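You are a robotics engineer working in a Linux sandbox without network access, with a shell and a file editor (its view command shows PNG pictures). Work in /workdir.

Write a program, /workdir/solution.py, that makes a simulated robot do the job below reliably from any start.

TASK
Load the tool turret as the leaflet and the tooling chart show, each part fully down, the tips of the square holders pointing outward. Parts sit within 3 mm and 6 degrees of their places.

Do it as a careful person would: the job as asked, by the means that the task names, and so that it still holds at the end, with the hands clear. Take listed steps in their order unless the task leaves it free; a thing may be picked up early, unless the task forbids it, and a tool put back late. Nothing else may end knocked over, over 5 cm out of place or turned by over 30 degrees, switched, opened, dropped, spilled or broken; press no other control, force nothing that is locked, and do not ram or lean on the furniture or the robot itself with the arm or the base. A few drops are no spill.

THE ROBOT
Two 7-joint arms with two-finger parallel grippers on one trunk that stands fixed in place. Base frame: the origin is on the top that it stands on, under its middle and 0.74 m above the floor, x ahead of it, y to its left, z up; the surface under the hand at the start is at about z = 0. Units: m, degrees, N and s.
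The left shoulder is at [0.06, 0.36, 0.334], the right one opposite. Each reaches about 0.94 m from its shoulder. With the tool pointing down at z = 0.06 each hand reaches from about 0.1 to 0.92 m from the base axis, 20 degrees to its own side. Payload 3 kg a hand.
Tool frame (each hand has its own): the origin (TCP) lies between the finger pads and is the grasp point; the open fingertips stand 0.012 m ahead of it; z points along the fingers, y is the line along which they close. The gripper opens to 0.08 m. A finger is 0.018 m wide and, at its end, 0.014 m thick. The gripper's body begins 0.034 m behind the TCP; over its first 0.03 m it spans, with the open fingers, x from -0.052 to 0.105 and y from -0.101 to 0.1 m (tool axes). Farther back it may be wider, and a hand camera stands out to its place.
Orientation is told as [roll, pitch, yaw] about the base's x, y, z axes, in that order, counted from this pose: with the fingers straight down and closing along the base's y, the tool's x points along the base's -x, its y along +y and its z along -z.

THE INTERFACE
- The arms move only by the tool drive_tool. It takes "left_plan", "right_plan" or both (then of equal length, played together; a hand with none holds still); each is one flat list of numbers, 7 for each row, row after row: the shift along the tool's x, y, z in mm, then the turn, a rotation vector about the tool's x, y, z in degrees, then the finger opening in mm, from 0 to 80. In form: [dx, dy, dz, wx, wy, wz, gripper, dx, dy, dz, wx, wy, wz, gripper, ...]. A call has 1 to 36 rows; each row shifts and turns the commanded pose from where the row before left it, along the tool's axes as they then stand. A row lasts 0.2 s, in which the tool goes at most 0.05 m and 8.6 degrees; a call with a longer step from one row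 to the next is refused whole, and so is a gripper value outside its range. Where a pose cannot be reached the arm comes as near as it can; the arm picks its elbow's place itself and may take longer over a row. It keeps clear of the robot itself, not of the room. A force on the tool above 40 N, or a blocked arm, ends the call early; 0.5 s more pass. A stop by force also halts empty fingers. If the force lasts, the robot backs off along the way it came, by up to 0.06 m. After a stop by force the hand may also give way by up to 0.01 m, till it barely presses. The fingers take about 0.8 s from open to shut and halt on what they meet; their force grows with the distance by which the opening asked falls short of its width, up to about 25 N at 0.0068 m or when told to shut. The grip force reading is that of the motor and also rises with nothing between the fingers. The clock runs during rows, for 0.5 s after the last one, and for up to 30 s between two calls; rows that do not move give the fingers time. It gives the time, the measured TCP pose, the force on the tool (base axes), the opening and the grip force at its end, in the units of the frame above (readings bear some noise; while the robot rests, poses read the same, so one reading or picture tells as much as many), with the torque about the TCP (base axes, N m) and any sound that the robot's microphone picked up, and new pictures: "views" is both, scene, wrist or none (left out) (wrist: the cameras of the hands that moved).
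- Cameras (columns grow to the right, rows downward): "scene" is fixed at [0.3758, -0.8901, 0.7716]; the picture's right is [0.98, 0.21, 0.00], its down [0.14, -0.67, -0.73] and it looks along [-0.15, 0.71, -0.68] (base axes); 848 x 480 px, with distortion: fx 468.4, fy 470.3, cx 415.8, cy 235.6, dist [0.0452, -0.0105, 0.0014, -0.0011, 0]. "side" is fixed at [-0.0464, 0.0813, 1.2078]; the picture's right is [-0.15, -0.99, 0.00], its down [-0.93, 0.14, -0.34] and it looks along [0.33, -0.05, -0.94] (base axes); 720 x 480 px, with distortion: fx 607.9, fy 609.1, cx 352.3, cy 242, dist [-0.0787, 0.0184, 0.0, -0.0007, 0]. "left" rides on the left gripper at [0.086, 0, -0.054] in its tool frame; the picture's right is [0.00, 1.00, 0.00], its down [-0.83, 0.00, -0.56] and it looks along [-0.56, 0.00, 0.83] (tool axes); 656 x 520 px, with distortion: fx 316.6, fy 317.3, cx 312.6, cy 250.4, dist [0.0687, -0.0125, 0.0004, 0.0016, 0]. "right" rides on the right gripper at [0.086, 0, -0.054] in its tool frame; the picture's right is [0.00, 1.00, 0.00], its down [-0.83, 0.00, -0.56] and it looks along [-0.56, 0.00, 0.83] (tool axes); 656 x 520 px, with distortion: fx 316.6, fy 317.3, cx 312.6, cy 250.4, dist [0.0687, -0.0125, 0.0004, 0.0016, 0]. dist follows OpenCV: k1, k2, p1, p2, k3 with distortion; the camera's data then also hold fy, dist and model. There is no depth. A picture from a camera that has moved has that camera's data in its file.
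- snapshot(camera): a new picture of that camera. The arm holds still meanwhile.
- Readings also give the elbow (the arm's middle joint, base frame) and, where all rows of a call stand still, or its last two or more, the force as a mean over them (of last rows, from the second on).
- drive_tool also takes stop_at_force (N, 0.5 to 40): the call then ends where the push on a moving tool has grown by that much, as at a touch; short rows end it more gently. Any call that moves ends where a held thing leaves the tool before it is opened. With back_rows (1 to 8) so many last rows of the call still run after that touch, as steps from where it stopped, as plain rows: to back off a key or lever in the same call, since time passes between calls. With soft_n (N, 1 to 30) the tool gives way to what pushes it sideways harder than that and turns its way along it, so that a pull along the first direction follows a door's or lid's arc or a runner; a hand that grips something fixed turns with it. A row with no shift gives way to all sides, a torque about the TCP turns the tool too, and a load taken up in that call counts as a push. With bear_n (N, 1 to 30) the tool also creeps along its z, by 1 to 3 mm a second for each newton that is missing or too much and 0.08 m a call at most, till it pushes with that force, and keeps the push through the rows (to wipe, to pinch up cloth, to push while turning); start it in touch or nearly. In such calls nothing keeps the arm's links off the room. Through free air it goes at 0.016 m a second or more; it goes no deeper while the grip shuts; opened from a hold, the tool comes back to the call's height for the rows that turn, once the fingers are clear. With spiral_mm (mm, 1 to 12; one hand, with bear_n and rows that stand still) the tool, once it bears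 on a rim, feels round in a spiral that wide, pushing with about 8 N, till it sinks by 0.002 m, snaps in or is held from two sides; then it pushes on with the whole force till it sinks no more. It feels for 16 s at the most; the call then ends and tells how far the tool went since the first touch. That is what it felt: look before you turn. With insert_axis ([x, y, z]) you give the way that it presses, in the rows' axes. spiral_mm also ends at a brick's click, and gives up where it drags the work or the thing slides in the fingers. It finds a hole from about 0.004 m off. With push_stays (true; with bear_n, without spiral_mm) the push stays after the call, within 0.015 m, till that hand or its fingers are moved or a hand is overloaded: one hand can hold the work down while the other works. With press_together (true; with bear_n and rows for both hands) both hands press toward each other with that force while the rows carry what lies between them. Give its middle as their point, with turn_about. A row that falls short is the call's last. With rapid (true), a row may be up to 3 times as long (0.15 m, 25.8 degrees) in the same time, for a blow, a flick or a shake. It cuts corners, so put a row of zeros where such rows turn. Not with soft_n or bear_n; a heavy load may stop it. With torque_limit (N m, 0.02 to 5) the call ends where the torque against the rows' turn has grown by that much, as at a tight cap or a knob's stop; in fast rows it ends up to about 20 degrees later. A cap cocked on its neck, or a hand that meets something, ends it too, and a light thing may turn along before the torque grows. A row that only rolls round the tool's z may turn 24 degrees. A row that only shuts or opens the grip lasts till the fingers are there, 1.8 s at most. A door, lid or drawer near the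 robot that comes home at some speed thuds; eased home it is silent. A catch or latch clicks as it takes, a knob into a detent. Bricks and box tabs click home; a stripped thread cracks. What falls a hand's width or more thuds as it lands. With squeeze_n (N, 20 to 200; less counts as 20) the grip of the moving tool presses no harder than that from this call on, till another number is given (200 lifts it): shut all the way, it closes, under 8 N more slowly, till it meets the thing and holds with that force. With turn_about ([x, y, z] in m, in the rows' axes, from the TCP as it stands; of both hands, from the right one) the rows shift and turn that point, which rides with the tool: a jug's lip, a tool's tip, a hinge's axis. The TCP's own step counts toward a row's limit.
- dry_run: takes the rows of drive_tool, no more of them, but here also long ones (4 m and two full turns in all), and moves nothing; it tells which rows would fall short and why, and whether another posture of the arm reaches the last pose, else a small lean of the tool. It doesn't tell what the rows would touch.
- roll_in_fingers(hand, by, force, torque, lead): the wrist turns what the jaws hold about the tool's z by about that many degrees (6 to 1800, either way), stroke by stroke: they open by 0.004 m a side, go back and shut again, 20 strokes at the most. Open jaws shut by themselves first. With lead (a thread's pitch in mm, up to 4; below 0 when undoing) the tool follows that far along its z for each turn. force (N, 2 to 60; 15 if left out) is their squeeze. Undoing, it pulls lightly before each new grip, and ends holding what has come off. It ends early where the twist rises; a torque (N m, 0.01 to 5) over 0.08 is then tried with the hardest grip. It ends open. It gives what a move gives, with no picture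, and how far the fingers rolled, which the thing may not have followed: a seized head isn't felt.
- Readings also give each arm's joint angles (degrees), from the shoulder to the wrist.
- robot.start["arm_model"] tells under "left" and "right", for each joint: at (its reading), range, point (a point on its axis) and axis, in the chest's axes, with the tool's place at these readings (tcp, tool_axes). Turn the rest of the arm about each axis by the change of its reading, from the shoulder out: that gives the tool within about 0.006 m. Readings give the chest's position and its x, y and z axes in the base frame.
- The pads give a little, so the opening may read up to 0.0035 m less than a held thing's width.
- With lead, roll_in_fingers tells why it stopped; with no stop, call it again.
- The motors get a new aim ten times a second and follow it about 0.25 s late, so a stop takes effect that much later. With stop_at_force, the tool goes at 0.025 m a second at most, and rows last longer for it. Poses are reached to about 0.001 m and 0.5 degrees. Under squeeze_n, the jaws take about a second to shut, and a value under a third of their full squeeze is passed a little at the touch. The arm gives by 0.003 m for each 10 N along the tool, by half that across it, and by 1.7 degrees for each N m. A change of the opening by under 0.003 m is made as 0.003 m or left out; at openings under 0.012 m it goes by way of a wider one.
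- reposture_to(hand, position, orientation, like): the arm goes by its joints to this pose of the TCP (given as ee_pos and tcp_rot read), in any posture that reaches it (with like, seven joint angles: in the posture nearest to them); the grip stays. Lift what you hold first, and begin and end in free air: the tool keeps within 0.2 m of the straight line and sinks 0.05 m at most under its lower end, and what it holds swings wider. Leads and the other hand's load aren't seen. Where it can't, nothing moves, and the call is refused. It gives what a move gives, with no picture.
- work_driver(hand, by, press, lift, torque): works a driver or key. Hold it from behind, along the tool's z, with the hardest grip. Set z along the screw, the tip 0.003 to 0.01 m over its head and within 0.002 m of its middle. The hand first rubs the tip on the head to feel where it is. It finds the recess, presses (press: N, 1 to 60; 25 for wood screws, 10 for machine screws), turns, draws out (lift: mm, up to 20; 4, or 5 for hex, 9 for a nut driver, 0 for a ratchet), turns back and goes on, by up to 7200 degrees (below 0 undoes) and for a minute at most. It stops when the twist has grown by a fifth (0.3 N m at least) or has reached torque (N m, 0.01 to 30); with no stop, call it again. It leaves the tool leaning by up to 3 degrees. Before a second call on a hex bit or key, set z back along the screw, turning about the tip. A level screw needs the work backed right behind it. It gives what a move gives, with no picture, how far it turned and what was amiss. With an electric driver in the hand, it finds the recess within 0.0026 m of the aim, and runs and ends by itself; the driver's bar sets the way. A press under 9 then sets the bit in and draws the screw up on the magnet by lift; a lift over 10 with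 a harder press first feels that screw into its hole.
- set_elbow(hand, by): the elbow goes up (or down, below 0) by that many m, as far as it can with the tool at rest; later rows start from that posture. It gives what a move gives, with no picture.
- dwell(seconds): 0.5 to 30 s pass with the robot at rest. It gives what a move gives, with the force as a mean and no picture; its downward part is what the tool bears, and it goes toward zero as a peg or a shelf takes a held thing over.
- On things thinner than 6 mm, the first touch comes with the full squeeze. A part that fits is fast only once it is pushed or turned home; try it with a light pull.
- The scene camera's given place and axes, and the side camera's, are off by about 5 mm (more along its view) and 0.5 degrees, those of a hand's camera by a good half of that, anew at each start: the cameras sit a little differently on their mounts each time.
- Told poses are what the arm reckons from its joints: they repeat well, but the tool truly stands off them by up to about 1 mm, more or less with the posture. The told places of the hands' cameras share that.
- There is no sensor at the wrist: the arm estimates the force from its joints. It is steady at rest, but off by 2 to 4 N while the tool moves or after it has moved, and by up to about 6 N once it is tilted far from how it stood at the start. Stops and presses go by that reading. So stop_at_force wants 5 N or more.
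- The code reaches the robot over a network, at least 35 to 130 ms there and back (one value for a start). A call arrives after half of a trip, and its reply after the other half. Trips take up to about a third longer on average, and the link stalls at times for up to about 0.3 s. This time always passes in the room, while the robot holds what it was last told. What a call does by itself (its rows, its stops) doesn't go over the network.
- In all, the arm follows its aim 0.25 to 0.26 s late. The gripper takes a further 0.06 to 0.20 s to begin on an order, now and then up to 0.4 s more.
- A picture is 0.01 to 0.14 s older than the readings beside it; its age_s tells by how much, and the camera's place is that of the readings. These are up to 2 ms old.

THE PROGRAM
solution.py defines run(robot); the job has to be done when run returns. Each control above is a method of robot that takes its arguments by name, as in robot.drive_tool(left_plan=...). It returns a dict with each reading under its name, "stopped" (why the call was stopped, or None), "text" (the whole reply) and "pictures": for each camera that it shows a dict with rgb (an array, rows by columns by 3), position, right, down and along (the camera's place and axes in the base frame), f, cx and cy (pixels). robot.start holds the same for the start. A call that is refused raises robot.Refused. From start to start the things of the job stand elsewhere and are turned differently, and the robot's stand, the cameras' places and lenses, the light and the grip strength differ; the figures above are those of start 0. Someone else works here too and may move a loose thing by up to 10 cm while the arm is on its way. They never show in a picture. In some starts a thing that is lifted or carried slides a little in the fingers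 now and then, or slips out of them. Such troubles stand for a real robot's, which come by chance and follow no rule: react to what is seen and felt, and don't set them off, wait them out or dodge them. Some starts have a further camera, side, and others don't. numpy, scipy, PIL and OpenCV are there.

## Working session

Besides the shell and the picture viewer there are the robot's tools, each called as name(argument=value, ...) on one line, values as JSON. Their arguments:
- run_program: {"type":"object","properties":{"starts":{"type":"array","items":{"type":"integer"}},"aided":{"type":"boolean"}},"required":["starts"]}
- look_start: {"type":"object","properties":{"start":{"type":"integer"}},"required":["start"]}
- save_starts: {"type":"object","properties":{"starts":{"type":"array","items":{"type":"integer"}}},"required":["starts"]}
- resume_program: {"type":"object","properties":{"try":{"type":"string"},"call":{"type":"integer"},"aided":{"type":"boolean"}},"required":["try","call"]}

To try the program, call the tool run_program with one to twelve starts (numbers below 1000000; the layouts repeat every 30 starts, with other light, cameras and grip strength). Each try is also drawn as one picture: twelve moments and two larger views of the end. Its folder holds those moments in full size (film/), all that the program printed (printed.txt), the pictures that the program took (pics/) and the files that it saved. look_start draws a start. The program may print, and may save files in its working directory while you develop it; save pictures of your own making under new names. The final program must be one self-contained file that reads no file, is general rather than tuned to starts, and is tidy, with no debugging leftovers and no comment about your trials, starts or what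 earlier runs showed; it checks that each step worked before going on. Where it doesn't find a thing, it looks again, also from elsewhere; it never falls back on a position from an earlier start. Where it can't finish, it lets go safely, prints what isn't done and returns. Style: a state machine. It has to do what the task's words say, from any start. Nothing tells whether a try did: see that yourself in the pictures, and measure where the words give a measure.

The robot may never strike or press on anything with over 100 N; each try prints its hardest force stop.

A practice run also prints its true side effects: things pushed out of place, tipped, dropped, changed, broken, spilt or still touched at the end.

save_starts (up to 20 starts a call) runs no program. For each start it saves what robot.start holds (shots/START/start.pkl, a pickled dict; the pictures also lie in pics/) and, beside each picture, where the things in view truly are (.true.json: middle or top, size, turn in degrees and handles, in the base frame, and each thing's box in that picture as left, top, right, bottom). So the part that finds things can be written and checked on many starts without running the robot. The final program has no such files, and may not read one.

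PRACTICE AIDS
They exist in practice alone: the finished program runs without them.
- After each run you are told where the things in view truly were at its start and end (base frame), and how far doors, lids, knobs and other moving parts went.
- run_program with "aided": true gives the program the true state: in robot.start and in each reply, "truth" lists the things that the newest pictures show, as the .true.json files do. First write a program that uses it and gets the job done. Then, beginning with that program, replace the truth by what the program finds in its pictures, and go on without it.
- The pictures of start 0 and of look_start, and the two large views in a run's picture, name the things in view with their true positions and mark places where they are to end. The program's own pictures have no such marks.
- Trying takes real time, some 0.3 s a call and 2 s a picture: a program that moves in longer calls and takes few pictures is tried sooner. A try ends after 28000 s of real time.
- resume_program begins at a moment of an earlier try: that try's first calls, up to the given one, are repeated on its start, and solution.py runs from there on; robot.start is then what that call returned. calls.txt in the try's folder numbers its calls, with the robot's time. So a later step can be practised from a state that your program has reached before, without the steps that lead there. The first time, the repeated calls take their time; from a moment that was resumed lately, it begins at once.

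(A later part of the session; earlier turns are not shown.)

```bash
cd /workdir && wc -l src/*.py && cat src/p0_head.py src/p1_geometry.py src/p2_things.py src/p3_arm.py
```

```text
   19 src/p0_head.py
  160 src/p1_geometry.py
  180 src/p2_things.py
  149 src/p3_arm.py
  261 src/p4_vision.py
  245 src/p5_scene.py
  154 src/p6_motion.py
  175 src/p7_planning.py
 1343 total
"""Load the tool turret as the leaflet and the tooling chart show.

The hand cameras survey the bench and are calibrated on the turret. A state machine then takes
the leaflet's steps in order: it plans a carry, looks closely, grips, measures the part in the
fingers, sets it down, and checks the result. Lengths are in metres, angles in radians.
"""
import copy
import enum
import functools
import itertools
from collections import Counter, namedtuple

import cv2
import numpy as np
from scipy import ndimage
from scipy.optimize import linear_sum_assignment
from scipy.sparse.csgraph import dijkstra
from scipy.spatial.transform import Rotation


# ---------------------------------------------------------------------------------- geometry

X, Y, Z = np.eye(3)
rad = np.radians
SPHERE = np.array([way / np.linalg.norm(way) for way in itertools.product((-1, 0, 1), repeat=3) if any(way)])


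def turn(axis, angle):
    """Rotation matrices about the x (0), y (1) or z (2) axis; angle may be an array."""
    angle = np.asarray(angle, float)
    i, j = (axis + 1) % 3, (axis + 2) % 3
    out = np.zeros(angle.shape + (3, 3))
    out[..., axis, axis] = 1
    out[..., i, i] = out[..., j, j] = np.cos(angle)
    out[..., j, i] = np.sin(angle)
    out[..., i, j] = -out[..., j, i]
    return out


def frame(place=(0, 0, 0), axes=np.eye(3)):
    """Homogeneous poses from places and rotation matrices, which broadcast."""
    place, axes = np.asarray(place, float), np.asarray(axes, float)
    out = np.zeros(np.broadcast_shapes(place.shape[:-1], axes.shape[:-2]) + (4, 4))
    out[..., :3, :3], out[..., :3, 3], out[..., 3, 3] = axes, place, 1
    return out


def spun(angle):
    return frame(axes=turn(2, angle))


def inverse(pose):
    axes = np.swapaxes(pose[..., :3, :3], -1, -2)
    return frame(-(axes @ pose[..., :3, 3:])[..., 0], axes)


def apply(pose, points):
    return points @ np.swapaxes(pose[..., :3, :3], -1, -2) + pose[..., None, :3, 3]


def shifted(pose, by):
    return frame(by) @ pose


def twist(six):
    """The poses given by a shift and a rotation vector."""
    six = np.asarray(six, float)
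    axes = Rotation.from_rotvec(six[..., 3:].reshape(-1, 3)).as_matrix()
    return frame(six[..., :3], axes.reshape(six.shape[:-1] + (3, 3)))


def rotvec(axes):
    return Rotation.from_matrix(axes).as_rotvec()


def norm(vectors):
    return np.sqrt((np.asarray(vectors) ** 2).sum(-1))


def angle_between(a, b):
    return np.arccos(np.clip(np.dot(a, b) / norm(a) / norm(b), -1, 1))


def between(start, end, count):
    """count poses on the straight way from start (left out) to end."""
    share = np.arange(1, count + 1)[:, None] / count
    swing = Rotation.from_rotvec(share * rotvec(start[:3, :3].T @ end[:3, :3])).as_matrix()
    return frame(start[:3, 3] + share * (end[:3, 3] - start[:3, 3]), start[:3, :3] @ swing)


def circle(radius, count=32, phase=0.0):
    angles = phase + np.arange(count) * 2 * np.pi / count
    return radius * np.c_[np.cos(angles), np.sin(angles)]


def oblong(x0, x1, y0, y1, cut=0.0):
    """Corners of a rectangle, anticlockwise, with the corners cut off by so much."""
    if not cut:
        return np.array([(x1, y0), (x1, y1), (x0, y1), (x0, y0)])
    return np.array([(x1, y0 + cut), (x1, y1 - cut), (x1 - cut, y1), (x0 + cut, y1),
                     (x0, y1 - cut), (x0, y0 + cut), (x0 + cut, y0), (x1 - cut, y0)])


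def at_height(corners, z):
    return np.c_[corners, np.full(len(corners), z)]


class Solid:
    """A cylinder (section: a radius) or a convex prism (section: corners) in its own frame."""

    def __init__(self, section, low, high, colour="any", bevels=(0.0, 0.0), pose=np.eye(4)):
        self.round = np.isscalar(section)
        self.corners = circle(section, 48) if self.round else np.asarray(section, float)
        self.radius = norm(self.corners).max()
        self.low, self.high, self.colour = low, high, colour
        self.pose, self.inward = pose, inverse(pose)
        sides = np.roll(self.corners, -1, 0) - self.corners
        self.normals = np.c_[sides[:, 1], -sides[:, 0]] / norm(sides)[:, None]
        self.offsets = (self.normals * self.corners).sum(1)
        rings = []
        for z, bevel, way in zip((low, high), bevels, (1, -1)):
            rings.append(at_height(self.corners, z + way * bevel))
            if bevel:
                rings.append(at_height(self.corners * (1 - bevel / self.offsets.min()), z))
        self.vertices = apply(pose, np.vstack(rings))
        self.middle = (self.vertices.min(0) + self.vertices.max(0)) / 2

    def surface(self, spacing):
        """Points all over the surface."""
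        def steps(a, b):
            return np.linspace(a, b, int(np.ceil(norm(np.atleast_1d(b - a)) / spacing)) + 1)
        if self.round:
            rim = circle(self.radius, max(8, int(2 * np.pi * self.radius / spacing)))
        else:
            rim = np.vstack([steps(a, b)[:-1] for a, b in zip(self.corners, np.roll(self.corners, -1, 0))])
        grid = np.array(list(itertools.product(*map(steps, rim.min(0), rim.max(0)))))
        grid = grid[self.sideways(grid) < -spacing / 3]
        layers = [at_height(rim, z) for z in steps(self.low, self.high)]
        return apply(self.pose, np.vstack(layers + [at_height(grid, self.low), at_height(grid, self.high)]))

    def sideways(self, points):
        if self.round:
            return np.hypot(points[..., 0], points[..., 1]) - self.radius
        return functools.reduce(np.maximum, (points[..., 0] * nx + points[..., 1] * ny - offset
                                             for (nx, ny), offset in zip(self.normals, self.offsets)))

    def distance(self, points):
        points = apply(self.inward, points)
        side = self.sideways(points)
        end = np.maximum(self.low - points[..., 2], points[..., 2] - self.high)
        return np.where((side > 0) & (end > 0), np.hypot(side, end), np.maximum(side, end))

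    def entry(self, cameras, rays, grown=0.0):
        """The depth at which each ray (3, n) of cameras at these poses meets the solid, else inf."""
        cameras = (self.inward @ cameras).astype(np.float32)
        ox, oy, oz = np.moveaxis(cameras[..., :3, 3:], -2, 0)
        rx, ry, rz = np.moveaxis(cameras[..., :3, :3], -2, 0) @ rays + 1e-9
        ends = [(float(z) - oz) / rz for z in (self.low - grown, self.high + grown)]
        near, far = np.minimum(*ends), np.maximum(*ends)
        if self.round:
            a, b = rx * rx + ry * ry, ox * rx + oy * ry
            root = np.sqrt(np.maximum(b * b - a * (ox * ox + oy * oy - float(self.radius + grown) ** 2), 0))
            near, far = np.maximum(near, (-b - root) / a), np.minimum(far, (root - b) / a)
        else:
            for (nx, ny), offset in zip(self.normals.tolist(), self.offsets.tolist()):
                rate = rx * nx + ry * ny + 3e-13
                reach = (offset + grown - ox * nx - oy * ny) / rate
                near = np.maximum(near, reach * (rate < 0))
                far = np.minimum(far, np.where(rate > 0, reach, np.inf))
        return np.where((near < far) & (near > 0) & (self.high - self.low > -2 * grown), near, np.inf)


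def box(x0, x1, y0, y1, low, high, colour="any"):
    return Solid(oblong(x0, x1, y0, y1), low, high, colour)


def profile_xz(corners, half_width, colour="any"):
    """A prism whose section lies in the x-z plane."""
    return Solid(corners, -half_width, half_width, colour, pose=frame(axes=turn(0, np.pi / 2)))


# ---------------------------------------------------------------------- the things of the job

Socket = namedtuple("Socket", "x y top floor radius")
Hold = namedtuple("Hold", "width heights spins offsets", defaults=((0,), (0.0,)))


class Kind:
    """The shape of a sort of thing. Its z axis points up when it stands, from its foot at 0.

    key is the solid that shows best, faces are flat shapes on the solids, and lying gives tilt and
    spin of the other ways in which it can rest.
    """

    def __init__(self, name, solids, key=0, faces=(), sockets=(), holds=(), lying=()):
        self.name, self.solids, self.faces, self.sockets, self.holds = name, solids, list(faces), sockets, holds
        self.symmetric = all(solid.round for solid in solids)
        self.rests = [turn(1, rad(tilt)) @ turn(2, rad(spin)) for tilt, spin in [(0, 0), *lying]]
        self.vertices = np.vstack([solid.vertices for solid in solids])
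        self.length = self.vertices[:, 2].max()
        self.middle = Z * self.length / 2
        self.size = norm(self.vertices - self.middle).max()
        self.shank, self.key = solids[0], solids[key]

    def surface(self):
        return np.vstack([solid.surface(0.008) for solid in self.solids])

    def resting(self, xy, axes, level=0.0):
        """Poses with the key solid over xy and the lowest point at that level."""
        place = -(axes @ self.key.middle)
        place[..., :2] += xy
        place[..., 2] = level - (axes[..., 2, :] @ self.vertices.T).min(-1)
        return frame(place, axes)


def face(section, z, colour, xy=(0, 0)):
    return Solid(section, z, z + 0.0002, colour, pose=frame((*xy, 0)))


def shank(length, colour="steel bench dark", radius=0.01):
    return Solid(radius, 0, length, colour, (0.001, 0))


ROUND = Kind("round holder", [shank(0.032), Solid(0.0195, 0.032, 0.068, "black dark", (0.001, 0.001))], 1,
             faces=[face(0.0188, 0.0679, "black sheen"), face(0.0108, 0.068, "dark")],
             sockets=[Socket(0, 0, 0.068, 0.038, 0.0108)],
             holds=[Hold(0.039, (0.054, 0.06, 0.046)), Hold(0.02, (0.012,))], lying=[(90, 0), (180, 0)])
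SQUARE = Kind("square holder",
              [shank(0.032), Solid(oblong(-0.02, 0.02, -0.02, 0.02), 0.032, 0.062, "grey black", (0.001, 0.001)),
               box(0.02, 0.04, -0.006, 0.006, 0.045, 0.056, "black"),
               Solid([(0.034, -0.005), (0.04, -0.005), (0.044, 0.005), (0.034, 0.005)], 0.056, 0.059, "gold")], 1,
              faces=[face(oblong(-0.019, 0.019, -0.019, 0.019), 0.062, "grey")]
              + [face(0.004, 0.064, "black", (x, 0)) for x in (-0.009, 0.009)],
              holds=[Hold(0.04, (0.049, 0.055), (0, 180)), Hold(0.04, (0.037, 0.047), (90, 270), (0.016, 0.019, 0.022))],
              lying=[(90, 90), (90, 180), (90, 270)])
STOPPER = Kind("red stopper", [shank(0.02, "red"), Solid(0.017, 0.02, 0.024, "red", (0.0005, 0.001)),
                               Solid(0.0095, 0.024, 0.044, "red", (0, 0.0015))], 1,
               holds=[Hold(0.019, (0.036, 0.039, 0.042), offsets=(0.0, 0.004)), Hold(0.02, (0.008, 0.005, 0.002))],
               lying=[(70, 0), (90, 0), (180, 0)])
SLEEVE = Kind("sleeve", [shank(0.026, "gold"), Solid(0.014, 0.026, 0.038, "gold", (0.0005, 0.001))], 1,
              faces=[face(0.0068, 0.038, "brown")], sockets=[Socket(0, 0, 0.038, -0.004, 0.0068)],
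              holds=[Hold(0.028, (0.0375, 0.041, 0.033), offsets=(0.0, 0.003)), Hold(0.02, (0.008,))],
              lying=[(81, 0), (180, 0)])
STOP = Kind("stock stop", [shank(0.044), Solid(0.016, 0.044, 0.068, "blue", (0.001, 0.002))], 1,
            holds=[Hold(0.032, (0.056, 0.062)), Hold(0.02, (0.012,))], lying=[(83, 0), (180, 0)])
DRILL = Kind("twist drill", [Solid(0.006, 0, 0.116, "black", (0.001, 0.003))],
             holds=[Hold(0.012, (0.091, 0.1, 0.075), offsets=(0.0, 0.008))], lying=[(90, 0)])
REAMER = Kind("reamer", [shank(0.05, "steel cream", 0.006), Solid(0.0065, 0.05, 0.09, "steel black")],
              holds=[Hold(0.013, (0.066, 0.076), offsets=(0.0, 0.008))], lying=[(90, 0)])
BORING_BAR = Kind("boring bar", [Solid(0.01, 0, 0.046, "steel cream", (0.001, 0.003)), Solid(0.007, 0.046, 0.078, "steel"),
                                 Solid(0.007, 0.078, 0.085, "gold"), Solid(0.007, 0.085, 0.092, "steel", (0, 0.001))],
                  holds=[Hold(0.014, (0.068, 0.078), offsets=(0.0, 0.004))], lying=[(90, 0)])

# The leaflet's steps 2 to 5 with the chart's stations, numbered anticlockwise from the arrow.
STEPS = [[(SQUARE, 1), (SQUARE, 6), (STOPPER, 3), (STOPPER, 8)],
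         [(ROUND, 2), (ROUND, 4), (ROUND, 5), (ROUND, 7)],
         [(SLEEVE, 2), (SLEEVE, 5)],
         [(STOP, 7), (BORING_BAR, 4), (REAMER, 5), (DRILL, 2)]]
JOBS = [job for step in STEPS for job in step]
PARTS = Counter(kind for kind, _ in JOBS)

DECK, HUB = 0.056, 0.066
STATIONS = circle(0.086, 8, np.pi)


def octagon(across):
    return circle(across / 2 / np.cos(np.pi / 8), 8, np.pi / 8)


TURRET = Kind("turret", [Solid(octagon(0.228), 0, DECK, "metal dark"), Solid(octagon(0.132), DECK, HUB, "metal"),
                         box(-0.013, 0.013, -0.135, 0.135, 0, 0.008, "blue")],
              faces=[face(0.011, DECK, "black grey", xy) for xy in STATIONS]
              + [face(oblong(-0.009, 0.009, -0.009, 0.009), HUB, "paper", xy) for xy in circle(0.053, 8)]
              + [face([(-0.043, 0.0), (-0.032, -0.008), (-0.032, 0.008)], HUB, "gold")],
              sockets=[Socket(x, y, DECK, 0.018, 0.0108) for x, y in STATIONS])


def stand(name, length, width, height, holes):
    top = oblong(-length / 2, length / 2, -width / 2, width / 2, 0.004)
    return Kind(name, [Solid(top, 0, height, "cream brown")],
                faces=[face(top, height - 0.0001, "cream")] + [face(r, height, "brown black", (x, y)) for x, y, r in holes],
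                sockets=[Socket(x, y, height, 0.004, r) for x, y, r in holes])


def board(name, width):
    return Kind(name, [profile_xz([(-0.097, 0.002), (-0.093, 0), (0.058, 0.262), (0.054, 0.265)], width / 2, "paper metal")])


def prop(board):
    """What holds a board up from behind."""
    return Kind("prop", [profile_xz([(-0.09, 0), (0.1, 0), (0.062, 0.26)], board.key.high - 0.002)])


HOLDER_STAND = stand("holder stand", 0.132, 0.132, 0.038,
                     [(x, y, 0.011) for x in (-0.038, 0.038) for y in (-0.038, 0.038)])
TOOL_STAND = stand("tool stand", 0.162, 0.052, 0.032, [(-0.055, 0, 0.011), (0, 0, 0.007), (0.055, 0, 0.011)])
LEAFLET, CHART = BOARDS = board("leaflet", 0.42), board("tooling chart", 0.34)
FURNITURE = Counter({TURRET: 1, LEAFLET: 1, CHART: 1, HOLDER_STAND: 2, TOOL_STAND: 2})
MAST = Kind("camera mast", [Solid(0.052, 0, 0.08), box(-0.115, 0.078, -0.034, 0.034, 0.07, 0.105),
                            Solid(0.028, 0, 0.9, pose=frame((0, 0, 0.1), turn(1, rad(-11))))])
FOOT = Kind("arm's foot", [Solid(0.073, 0, 0.06, "metal"), Solid(0.064, 0.06, 0.15, "metal"),
                           Solid(oblong(-0.157, 0.025, -0.097, 0.097, 0.01), 0, 0.022, "metal"),
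                           Solid(oblong(-0.13, 0.03, -0.088, 0.088, 0.025), 0.022, 0.11, "metal")])


class Thing:
    """A thing at a pose in the base frame."""

    def __init__(self, kind, pose=np.eye(4)):
        self.kind, self.pose = kind, pose

    @property
    def middle(self):
        return self.pose[:3, :3] @ self.kind.middle + self.pose[:3, 3]

    @property
    def axis(self):
        return self.pose[:3, 2]

    def distance(self, points):
        local = apply(inverse(self.pose), points)
        return np.min([solid.distance(local) for solid in self.kind.solids], 0)

    def seat(self, socket, kind):
        """The pose of a part of that kind when it is fully down in the socket."""
        wide = [solid.low for solid in kind.solids if solid.radius > socket.radius]
        depth = min([socket.top - socket.floor] + wide)
        return self.pose @ frame((socket.x, socket.y, socket.top - depth))


def loaded(turret, placed):
    """For each job of the leaflet, its part: the one in `placed`, or else one as it is to sit."""
    parts, hosts = {}, {}
    for kind, station in JOBS:
        if station in hosts:
            pose = hosts[station].seat(hosts[station].kind.sockets[0], kind)
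        else:
            socket = TURRET.sockets[station - 1]
            pose = turret.seat(socket, kind) @ spun(np.arctan2(socket.y, socket.x))
        parts[kind, station] = hosts[station] = placed.get((kind, station)) or Thing(kind, pose)
    return parts


def fits(kind, socket):
    return 0 < socket.radius - kind.shank.radius < 0.002


def clearance(things, points, radii=0.0, enough=0.05):
    """The least gap, at most `enough`, from each set of balls (sets, balls, 3) to things and bench."""
    gaps = np.minimum((points[..., 2] - radii).min(-1), enough)
    low, high = points.min(-2), points.max(-2)
    reach = enough + np.max(radii)
    for thing in things:
        corners = apply(thing.pose, thing.kind.vertices)
        near = norm(np.maximum(np.maximum(low - corners.max(0), corners.min(0) - high), 0)) < reach
        if near.any():
            gaps[near] = np.minimum(gaps[near], (thing.distance(points[near]) - radii).min(-1))
    return gaps

# ---------------------------------------------------------------------------------- the robot

DOWN = np.diag([-1.0, 1.0, -1.0])                         # the tool's axes at roll = pitch = yaw = 0
CAMERA = frame((0.086, 0, -0.054), turn(1, rad(-34.2)) @ turn(2, np.pi / 2))
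WIDEST = 0.08
PAD = 0.003                                               # the pads' middle lies so far ahead of the TCP
HAND_BODY = [Solid(oblong(-0.023, 0.023, -0.104, 0.104, 0.006), -0.125, -0.034),
             box(-0.053, -0.02, -0.019, 0.019, -0.08, -0.043),
             profile_xz([(0.098, -0.046), (0.072, -0.064), (0.086, -0.083), (0.112, -0.066)], 0.014),
             profile_xz([(0.03, -0.087), (0.03, -0.098), (0.08, -0.077), (0.076, -0.066)], 0.006),
             Solid(0.046, -0.16, -0.105), box(-0.03, 0.03, -0.1, 0.1, -0.152, -0.108)]
BODY_POINTS = np.vstack([solid.surface(spacing) for solid, spacing
                         in zip(HAND_BODY, (0.011, 0.01, 0.01, 0.012, 0.018, 0.025))])
HAND_BALLS = np.array([(0, y, z) for y in (-0.075, -0.025, 0.025, 0.075) for z in (-0.06, -0.115)]
                      + [(0.09, 0, -0.064), (0.05, 0, -0.08), (-0.03, 0, -0.06), (0, -0.04, -0.01), (0, 0.04, -0.01)])
HAND_RADII = np.array([0.038] * 8 + [0.025, 0.025, 0.032, 0.03, 0.03])

# Balls that fill the right arm's links: the joint, from, to, radius. The left arm is its mirror image.
LINKS = [(0, (0, 0, -0.19), (0, 0, -0.12), 0.058), (0, (0, -0.02, -0.09), (0, -0.07, 0), 0.06),
         (1, (0, 0.07, 0), (0, 0.02, 0.09), 0.06), (1, (0, 0, 0.12), (0, 0, 0.23), 0.06),
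         (2, (0, 0, 0.24), (0.0825, 0.052, 0.316), 0.061), (3, (0, -0.052, 0), (-0.0825, 0, 0.09), 0.061),
         (4, (0, 0, -0.28), (0, 0, -0.215), 0.058), (4, (0, 0.04, -0.18), (0, 0.085, -0.09), 0.04),
         (4, (0, 0.08, -0.03), (0, 0.06, 0), 0.052), (5, (0, 0, 0), (-0.088, 0, 0), 0.05),
         (5, (-0.088, 0, -0.045), (-0.088, 0, 0.06), 0.047)]
BALL_JOINT = np.repeat([link[0] for link in LINKS], 3)
BALL_PLACE = np.vstack([np.linspace(link[1], link[2], 3) for link in LINKS])
BALL_RADII = np.r_[np.repeat([link[3] for link in LINKS], 3), HAND_RADII]
TRUNK, FOREARM, MOVING_LINKS = slice(0, 12), slice(21, None), slice(6, len(BALL_JOINT))
UPPER_ARM, LOWER_ARM, WRIST = np.array([0.0825, 0, 0.316]), np.array([-0.0825, 0, 0.384]), np.array([-0.088, 0, 0.207])


def fingers(opening):
    """The solids of both fingers in the tool frame."""
    solids = []
    for side in (turn(2, np.pi / 2), turn(2, -np.pi / 2)):
        pose = frame(side @ (X * opening / 2), side @ turn(0, np.pi / 2))
        solids += [Solid([(0, -0.006), (0.0145, -0.006), (0.0145, 0.012), (0, 0.012)], -0.009, 0.009, pose=pose),
                   Solid([(0.006, -0.034), (0.027, -0.034), (0.027, -0.027), (0.0145, -0.006), (0.004, -0.006)],
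                         -0.0105, 0.0105, pose=pose)]
    return solids


@functools.cache
def finger_points(opening):
    return np.vstack([solid.surface(0.005) for solid in fingers(opening)])


def tool_axes(pitch, yaw):
    return turn(2, yaw) @ turn(1, pitch) @ DOWN


def looking(target, distance, yaw, dip):
    """The tool pose whose camera looks at the target, toward yaw and so far below the horizon."""
    axes = tool_axes(dip - rad(55.8), yaw) @ CAMERA[:3, :3]
    return frame(target - distance * axes[:, 2], axes) @ inverse(CAMERA)


class Arm:
    """Kinematics and state of one arm."""

    def __init__(self, name, start):
        model = start["arm_model"][name]
        self.name = name
        self.side = 1 if name == "left" else -1
        self.shoulder = np.add(start["chest position"], model["point"][0])
        self.low, self.high = rad(model["range"]).T
        self.signs = np.array([-self.side, 1] * 3 + [-self.side])
        self.mirror = np.array([1, -self.side, 1])
        self.mount = np.eye(4)                            # correction of the camera's told pose
        self.white = None                                 # how the camera shows a grey as light as the bench
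        self.asked = WIDEST                               # the opening last asked for
        self.load = None                                  # the part in the fingers, in the tool frame
        self.barred = []                                  # postures to which no way was found
        self.read(start)

    def read(self, reply):
        def value(key):
            return np.array(reply[f"{self.name}_{key}"], float)
        self.pose = frame(value("ee_pos"), Rotation.from_euler("xyz", value("tcp_rot"), True).as_matrix() @ DOWN)
        self.joints, self.force, self.opening = rad(value("joint angles")), value("force"), float(value("width"))

    def chain(self, joints):
        """Origins and axes of the seven links; the last is the tool."""
        angles = np.moveaxis(joints * self.signs, -1, 0)
        axes = list(itertools.accumulate((turn(2 - i % 2, a) for i, a in enumerate(angles)), np.matmul))
        elbow = self.shoulder + axes[2] @ UPPER_ARM
        wrist = elbow + axes[3] @ LOWER_ARM
        shoulder = np.broadcast_to(self.shoulder, elbow.shape)
        return np.stack([shoulder] * 3 + [elbow, wrist, wrist, wrist + axes[5] @ WRIST], -2), np.stack(axes, -3)

    def tool(self, joints):
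        origins, axes = self.chain(joints)
        return frame(origins[..., 6, :], axes[..., 6, :, :])

    def balls(self, joints):
        origins, axes = self.chain(joints)
        links = origins[..., BALL_JOINT, :] + np.einsum("...kij,kj->...ki", axes[..., BALL_JOINT, :, :],
                                                       BALL_PLACE * self.mirror)
        return np.concatenate([links, apply(frame(origins[..., 6, :], axes[..., 6, :, :]), HAND_BALLS)], -2)

    def slack(self, joints):
        """How far each joint is from its nearer end."""
        return np.minimum(joints - self.low, self.high - joints)

    def postures(self, pose, count=110):
        """Joint angles that reach the pose, for a sweep of the last joint."""
        q7 = np.linspace(self.low[6], self.high[6], count) * self.signs[6]
        hand = pose[:3, :3] @ turn(2, -q7)
        span = pose[:3, 3] - hand @ WRIST - self.shoulder
        bend = (norm(span) ** 2 - UPPER_ARM @ UPPER_ARM - LOWER_ARM @ LOWER_ARM) / (2 * norm(UPPER_ARM) * norm(LOWER_ARM))
        q4 = np.arccos(np.clip(bend, -1, 1)) + angle_between(UPPER_ARM, LOWER_ARM)
        in_forearm = turn(1, -q4) @ UPPER_ARM + LOWER_ARM
        in_hand = np.einsum("nji,nj->ni", hand, span)
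        sine = -in_hand[:, 1] / in_forearm[:, 0]
        valid = (abs(bend) < 1) & (abs(sine) < 1)
        first = np.arcsin(np.clip(sine, -1, 1))
        found = []
        for q5 in (first, np.copysign(np.pi, first) - first):
            q6 = np.arctan2(in_forearm[:, 0] * np.cos(q5), in_forearm[:, 2]) - np.arctan2(in_hand[:, 0], in_hand[:, 2])
            q6 = (q6 + np.pi / 2) % (2 * np.pi) - np.pi / 2
            upper = hand @ turn(1, -q6) @ turn(2, -q5) @ turn(1, -q4)
            for way in (1, -1):
                joints = self.signs * np.c_[np.arctan2(way * upper[:, 1, 2], way * upper[:, 0, 2]),
                                            way * np.arccos(np.clip(upper[:, 2, 2], -1, 1)),
                                            np.arctan2(way * upper[:, 2, 1], -way * upper[:, 2, 0]), q4, q5, q6, q7]
                found.append(joints[valid & (self.slack(joints).min(1) > rad(1))])
        return np.vstack(found)

    def follow(self, joints, poses):
        """The joint angles along a way of the tool, from each of the given postures, with least motion."""
        path = []
        for pose in poses:
            for _ in range(2):
                origins, axes = self.chain(joints)
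                lines = np.stack([axes[..., i, :, 2 - i % 2] for i in range(7)], -2) * self.signs[:, None]
                jacobian = np.concatenate([np.cross(lines, origins[..., 6:, :] - origins), lines], -1)
                error = np.concatenate([pose[..., :3, 3] - origins[..., 6, :],
                                        rotvec(pose[..., :3, :3] @ np.swapaxes(axes[..., 6, :, :], -1, -2))], -1)
                square = np.swapaxes(jacobian, -1, -2) @ jacobian + 1e-6 * np.eye(6)
                joints = joints + (jacobian @ np.linalg.solve(square, error[..., None]))[..., 0]
            path.append(joints)
        return np.stack(path, -2)

    def own_gap(self, balls):
        """The gap between the forearm and hand and the arm's own shoulder."""
        gaps = norm(balls[..., FOREARM, None, :] - balls[..., None, TRUNK, :])
        return (gaps - BALL_RADII[FOREARM, None] - BALL_RADII[TRUNK]).min((-1, -2))
```

```bash
cd /workdir && cat src/p4_vision.py
```

```text
# ------------------------------------------------------------------------------------ vision

# Ranges of lightness, warmth and greenness: logarithms, against a grey as light as the bench.
COLOURS = {"any": ((-9, 9), (-9, 9), (-9, 9)),
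           "bench": ((-1.3, 0.6), (-0.52, -0.21), (-0.1, 0.1)),
           "black": ((-9, -0.25), (-0.21, 0.35), (-0.15, 0.15)),
           "dark": ((-9, -1.0), (-0.36, 0.35), (-0.2, 0.2)),
           "sheen": ((-1.2, 0.05), (-0.15, 0.1), (-0.08, 0.06)),
           "grey": ((-0.6, 0.6), (-0.21, 0.06), (-0.08, 0.06)),
           "metal": ((-1.3, 2), (-0.21, 0.11), (-0.08, 0.06)),
           "steel": ((-0.8, 2), (-0.27, 0.14), (-0.08, 0.06)),
           "cream": ((-0.9, 1.1), (0.12, 0.36), (0.02, 0.13)),
           "paper": ((0.15, 1.2), (0.0, 0.15), (-0.04, 0.04)),
           "red": ((-9, 2), (0.35, 9), (-9, -0.18)),
           "gold": ((-1.7, 2), (0.42, 9), (0.04, 9)),
           "brown": ((-9, 0.0), (0.08, 9), (-0.05, 9)),
           "blue": ((-2, 2), (-9, -0.62), (-0.15, 0.25))}
SHADES = np.array([(1 / 3, 1 / 3, 1 / 3), (1, 0, -1), (-0.5, 1, -0.5)], np.float32)
BENCH_TINT = np.exp([-0.178, 0, 0.178])

# The ways in which a pose may change, as shifts and turns of a telling size.
ON_THE_LEVEL = np.diag([1, 1, 0, 0, 0, 20.0])[[0, 1, 5]]
ANY_WAY = np.diag([1, 1, 1, 30, 30, 30.0])


@functools.cache
def flag(colours):
    """The bits that stand for the colours named."""
    return np.uint16(sum(1 << list(COLOURS).index(name) for name in colours.split()))


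def moved(pose, pivot, six):
    """The pose after a turn about its point `pivot` and a shift, both along the base's axes."""
    change = twist(six)
    place = (pose[..., :3, :3] @ pivot + pose[..., :3, 3])
    return frame(place) @ change @ frame(-place) @ pose


def paint(solids, cameras, rays):
    """Depth and colour flag of the nearest solid along the rays of the cameras."""
    depth, flags = np.float32(np.inf), np.uint16(0)
    for solid in solids:
        entry = solid.entry(cameras, rays)
        depth, flags = np.minimum(depth, entry), np.where(entry < depth, flag(solid.colour), flags)
    return depth, flags


class View:
    """An undistorted picture of a hand camera, without what the arms hide."""

    def __init__(self, arm, other, picture):
        self.arm, self.tool = arm, arm.pose
        axes = np.column_stack([picture[key] for key in ("right", "down", "along")])
        self.told = frame(picture["position"], Rotation.from_matrix(axes).as_matrix())
        self.focal = np.array([picture["f"], picture.get("fy", picture["f"])])
        self.centre = np.array([picture["cx"], picture["cy"]])
        lens = np.vstack([np.c_[np.diag(self.focal), self.centre], Z])
        rgb = np.asarray(picture["rgb"], np.uint8)
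        self.size = np.array(rgb.shape[1::-1])
        source = cv2.initUndistortRectifyMap(lens, np.array(picture.get("dist", [0] * 5), float), None, lens,
                                             rgb.shape[1::-1], cv2.CV_32FC2)[0]
        self.rgb = cv2.remap(rgb, source, None, cv2.INTER_CUBIC)
        hidden = ((source < 2) | (source > self.size - 3)).any(2).astype(np.uint8)
        hidden[[0, -1]] = hidden[:, [0, -1]] = 1
        for solid in fingers(arm.opening) + [box(-0.024, 0.024, -0.1, 0.1, -0.036, -0.0345)]:
            corners = cv2.convexHull(self.project(apply(arm.pose, solid.vertices)).astype(np.int32))
            cv2.fillConvexPoly(hidden, corners, 1)
        balls = np.vstack([arm.balls(arm.joints)[:21], other.balls(other.joints)])
        for ball, radius in zip(balls, np.r_[BALL_RADII[:21], BALL_RADII]):
            rim = ball + radius * SPHERE
            if self.depth(rim).min() > 0.03:
                cv2.fillConvexPoly(hidden, cv2.convexHull(self.project(rim).astype(np.int32)), 1)
        self.open = cv2.dilate(hidden, np.ones((7, 7))) == 0
        self.flags = self.shades = None

    @property
    def pose(self):
        return self.told @ self.arm.mount

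    def develop(self):
        """Sorts the pixels into colours, by the camera's white balance."""
        image = cv2.GaussianBlur(self.rgb.astype(np.float32), (0, 0), 0.7) / self.arm.white.astype(np.float32)
        shades = np.log(cv2.GaussianBlur(image, (0, 0), 0.7) + 0.04) @ SHADES.T
        self.flags = np.zeros(self.open.shape, np.uint16)
        for name, ranges in COLOURS.items():
            low, high = np.array(ranges, float).T
            self.flags[self.open & (cv2.inRange(shades, low, high) > 0)] |= flag(name)
        self.shades = image @ (SHADES.T * np.float32([1, 1.5, 1.5]))

    def depth(self, points):
        return (points - self.pose[:3, 3]) @ self.pose[:3, 2]

    def project(self, points):
        pose = self.pose
        local = (points - pose[:3, 3]) @ pose[:3, :3]
        return local[..., :2] / np.maximum(local[..., 2:], 0.005) * self.focal + self.centre

    def rays(self, pixels):
        return np.vstack([((pixels - self.centre) / self.focal).T, np.ones(len(pixels))]).astype(np.float32)

    def flags_at(self, pixels):
        """Colour flags; 0 where the picture shows nothing."""
        u, v = np.moveaxis(np.clip(pixels + 0.5, 0, self.size - 1).astype(int), -1, 0)
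        return self.flags[v, u]

    def across(self, things, pixels):
        """The things that may show at these pixels, each with the camera's pose in its frame."""
        for thing in things:
            corners = apply(thing.pose, thing.kind.vertices)
            depths, outline = self.depth(corners), self.project(corners)
            if depths.max() > 0 and (depths.min() < 0.01 or ((outline.max(0) > pixels.min(0) - 5)
                                                             & (outline.min(0) < pixels.max(0) + 5)).all()):
                yield thing, inverse(thing.pose) @ self.pose

    def expect(self, things, pixels):
        """Depth and colour flag that the things would give at these pixels."""
        rays = self.rays(pixels)
        depth, flags = np.full(len(pixels), np.inf), np.full(len(pixels), flag("any"))
        for thing, camera in self.across(things, pixels):
            entry, colour = paint(thing.kind.solids + thing.kind.faces, camera, rays)
            colour = flag("any") if thing.kind in BOARDS else colour
            depth, flags = np.minimum(depth, entry), np.where(entry < depth, colour, flags)
        return depth, flags

    def outline(self, thing, things):
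        """Points (in the thing's frame) on its visible edges, their normals in the picture, their colours."""
        found = []
        for solid in thing.kind.solids + thing.kind.faces:
            corners = apply(thing.pose, solid.vertices)
            if self.depth(corners).min() < 0.02:
                continue
            pixels = self.project(corners)
            loop = cv2.convexHull(pixels.astype(np.float32), returnPoints=False)[:, 0]
            loop = np.r_[loop, loop[0]]
            sides = np.diff(pixels[loop], axis=0)
            run = np.r_[0, np.cumsum(norm(sides))]
            at = np.arange(1.0, run[-1], max(3, run[-1] / 90))
            side = sides[np.searchsorted(run, at) - 1]
            found.append(np.column_stack([*(np.interp(at, run, values) for values in solid.vertices[loop].T),
                                          side[:, ::-1] * (1, -1) / norm(side)[:, None], at * 0 + flag(solid.colour)]))
        found = np.vstack(found + [np.zeros((0, 6))])
        found = found[self.flags_at(self.project(apply(thing.pose, found[:, :3]))) > 0]
        if len(found):
            points = apply(thing.pose, found[:, :3])
            pixels, limit = self.project(points), self.depth(points) - 0.001
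            visible = np.ones(len(found), bool)
            for other, camera in self.across([thing] + [other for other in things if other is not thing], pixels):
                for solid in other.kind.solids:
                    visible &= solid.entry(camera, self.rays(pixels), -0.0005 if other is thing else 0.0005) > limit
            found = found[visible]
        return found[:, :3], found[:, 3:5], found[:, 5].astype(np.uint16)


class Edges:
    """The edges that a view shows near the outline of a thing."""

    def __init__(self, view, thing, things, reach):
        self.view = view
        self.points, self.normals, colours = view.outline(thing, things)
        reach = max(2.0, reach * view.focal[0] / max(view.depth(thing.middle), 0.05))
        offsets = np.arange(-int(2 * reach) - 3, int(2 * reach) + 4) / 2
        pixels = view.project(apply(thing.pose, self.points))
        lines = pixels[:, None] + offsets[:, None] * self.normals[:, None]
        along = (self.normals[:, ::-1] * (1, -1))[:, None]
        shades = sum(ndimage.map_coordinates(view.shades, np.broadcast_arrays(
            *np.moveaxis(lines + k * along, -1, 0)[::-1, ..., None], np.arange(3)), order=1, mode="nearest")
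            for k in (-1, 0, 1)) / 3
        slopes = norm(shades[:, 2:] - shades[:, :-2])
        before, slope, after = slopes[:, :-2], slopes[:, 1:-1], slopes[:, 2:]
        inside, outside = (view.flags_at(lines[:, 2:-2] + k * self.normals[:, None]) for k in (-2, 2))
        strength = slope / (shades[:, 2:-2, 0] + 0.15)
        likeness = ((slope >= before) & (slope > after) & (inside > 0) & (outside > 0) & (strength > 0.035)
                    ) * np.where(inside & colours[:, None], 1, 0.3)
        merit = likeness * np.where(outside & colours[:, None], 0.5, 1) * np.sqrt(strength) * np.exp(-(offsets[2:-2] / reach) ** 2)
        best = np.arange(len(pixels)), merit.argmax(1)
        peak = (after - before)[best] / np.maximum(2 * (2 * slope - before - after)[best], 1e-6)
        self.found = pixels + (offsets[2:-2][best[1]] + np.clip(peak, -0.5, 0.5) / 2)[:, None] * self.normals
        self.weights = (merit[best] > 0) * np.minimum(strength[best] / 0.12, 1)
        self.likeness, self.slack = likeness[best], reach / 4

    def errors(self, pose):
        """How many pixels the edges lie outside the outline of the thing at that pose."""
        return ((self.found - self.view.project(apply(pose, self.points))) * self.normals).sum(1)


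def adjust(edges, poses, count):
    """Parameters, of about unit size, for which poses(parameters) make the outlines meet the edges."""
    def errors(parameters):
        return np.concatenate([edge.errors(pose) for edge, pose in zip(edges, poses(parameters))])
    weights = np.concatenate([edge.weights for edge in edges])
    slack = np.concatenate([edge.weights * 0 + edge.slack for edge in edges])
    parameters = np.zeros(count)
    start = errors(parameters)
    slopes = np.column_stack([errors(step) - start for step in np.eye(count) * 0.01]) / 0.01
    for _ in range(8):
        weighted = slopes.T * weights / (1 + ((start + slopes @ parameters) / slack) ** 2)
        parameters = -np.linalg.solve(weighted @ slopes + 2 * np.eye(count), weighted @ start)
    return parameters


def fit(thing, views, things, ways, reach=0.004):
    """Moves the thing in the given ways onto its edges; tells what share of its outline is on one."""
    for reach in np.geomspace(reach, 0.001, 4 + int(reach / 0.008))[:-1].tolist() + [0.001] * 2:
        edges = [Edges(view, thing, things, reach) for view in views]
        def posed(parameters):
            return moved(thing.pose, thing.kind.middle, 0.004 * parameters @ ways)
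        thing.pose = posed(adjust(edges, lambda parameters: itertools.repeat(posed(parameters)), len(ways)))
    met = np.concatenate([edge.weights * edge.likeness * np.exp(-edge.errors(thing.pose) ** 2 / 2) for edge in edges])
    return met.sum() / (len(met) + 5)


class Patch:
    """The colours that a view shows around a place, and how far known things account for them."""

    def __init__(self, view, place, radius, grain, things):
        rim = np.clip(view.project(place + 1.1 * radius * SPHERE), 0, view.size)
        stride = grain * view.focal[0] / view.depth(place)
        pixels = np.stack(np.meshgrid(*map(np.arange, rim.min(0), rim.max(0), (stride, stride))), -1).reshape(-1, 2)
        rays, local = view.rays(pixels).T, apply(inverse(view.pose), place[None])
        pixels = pixels[(norm(np.cross(rays, local)) < radius * norm(rays)) & (view.flags_at(pixels) > 0)]
        self.camera, self.rays, self.flags = view.pose, view.rays(pixels), view.flags_at(pixels)
        self.depth, expected = view.expect(things, pixels) if len(pixels) else (np.zeros(0), self.flags)
        self.explained = np.float32((self.flags & expected > 0) * np.where(expected == flag("any"), 0.7, 1))

    def tally(self, solids, poses):
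        """For each pose: how many samples it covers, matches in colour, and takes from known things."""
        depth, flags = paint(solids, inverse(poses) @ self.camera, self.rays)
        covered = depth < self.depth
        return np.array([covered.sum(-1), (covered & (flags & self.flags > 0)).sum(-1),
                         covered @ self.explained])


class Evidence:
    """Weighs poses of things near a place against the nearest views that show it."""

    def __init__(self, views, place, radius, grain, things, count):
        around = place + min(radius / 2, 0.15) * SPHERE
        shown = {view: (view.flags_at(view.project(around)) > 0).mean() for view in views if view.depth(place) > 0.04}
        self.views = sorted((view for view in shown if shown[view] > 0.3),
                            key=lambda view: norm(view.pose[:3, 3] - place) / shown[view])[:count]
        self.patches = [Patch(view, place, radius, grain, things) for view in self.views]
        self.grain = grain

    def weigh(self, solids, poses):
        """The area that poses would newly explain, the share of it in their own area, and their colour match."""
        covered, matched, taken = sum((patch.tally(solids, poses) for patch in self.patches), np.zeros((3, len(poses))))
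        return ((matched - taken - 0.15 * (covered - matched)) * self.grain ** 2,
                (matched - taken) / (covered + 8), matched / (covered + 8))

    def climb(self, kind, poses, ways, step, chance):
        """The best pose that random steps of dwindling length lead to from the given ones."""
        for keep in (6, 4, 3, 2, 2, 2, 1, 1, 1, 1):
            changes = chance.normal(0, step, (len(poses), 8 + 16 // len(poses), len(ways))) @ ways
            changes[:, 0] = 0
            tries = moved(poses[:, None], kind.key.middle, changes)
            gains = self.weigh(kind.solids + kind.faces[:2] * (kind in PARTS), tries.reshape(-1, 4, 4))[0].reshape(len(poses), -1)
            poses = tries[np.arange(len(poses)), gains.argmax(1)][np.argsort(-gains.max(1))[:keep]]
            step *= 0.76
        return poses[0]
```

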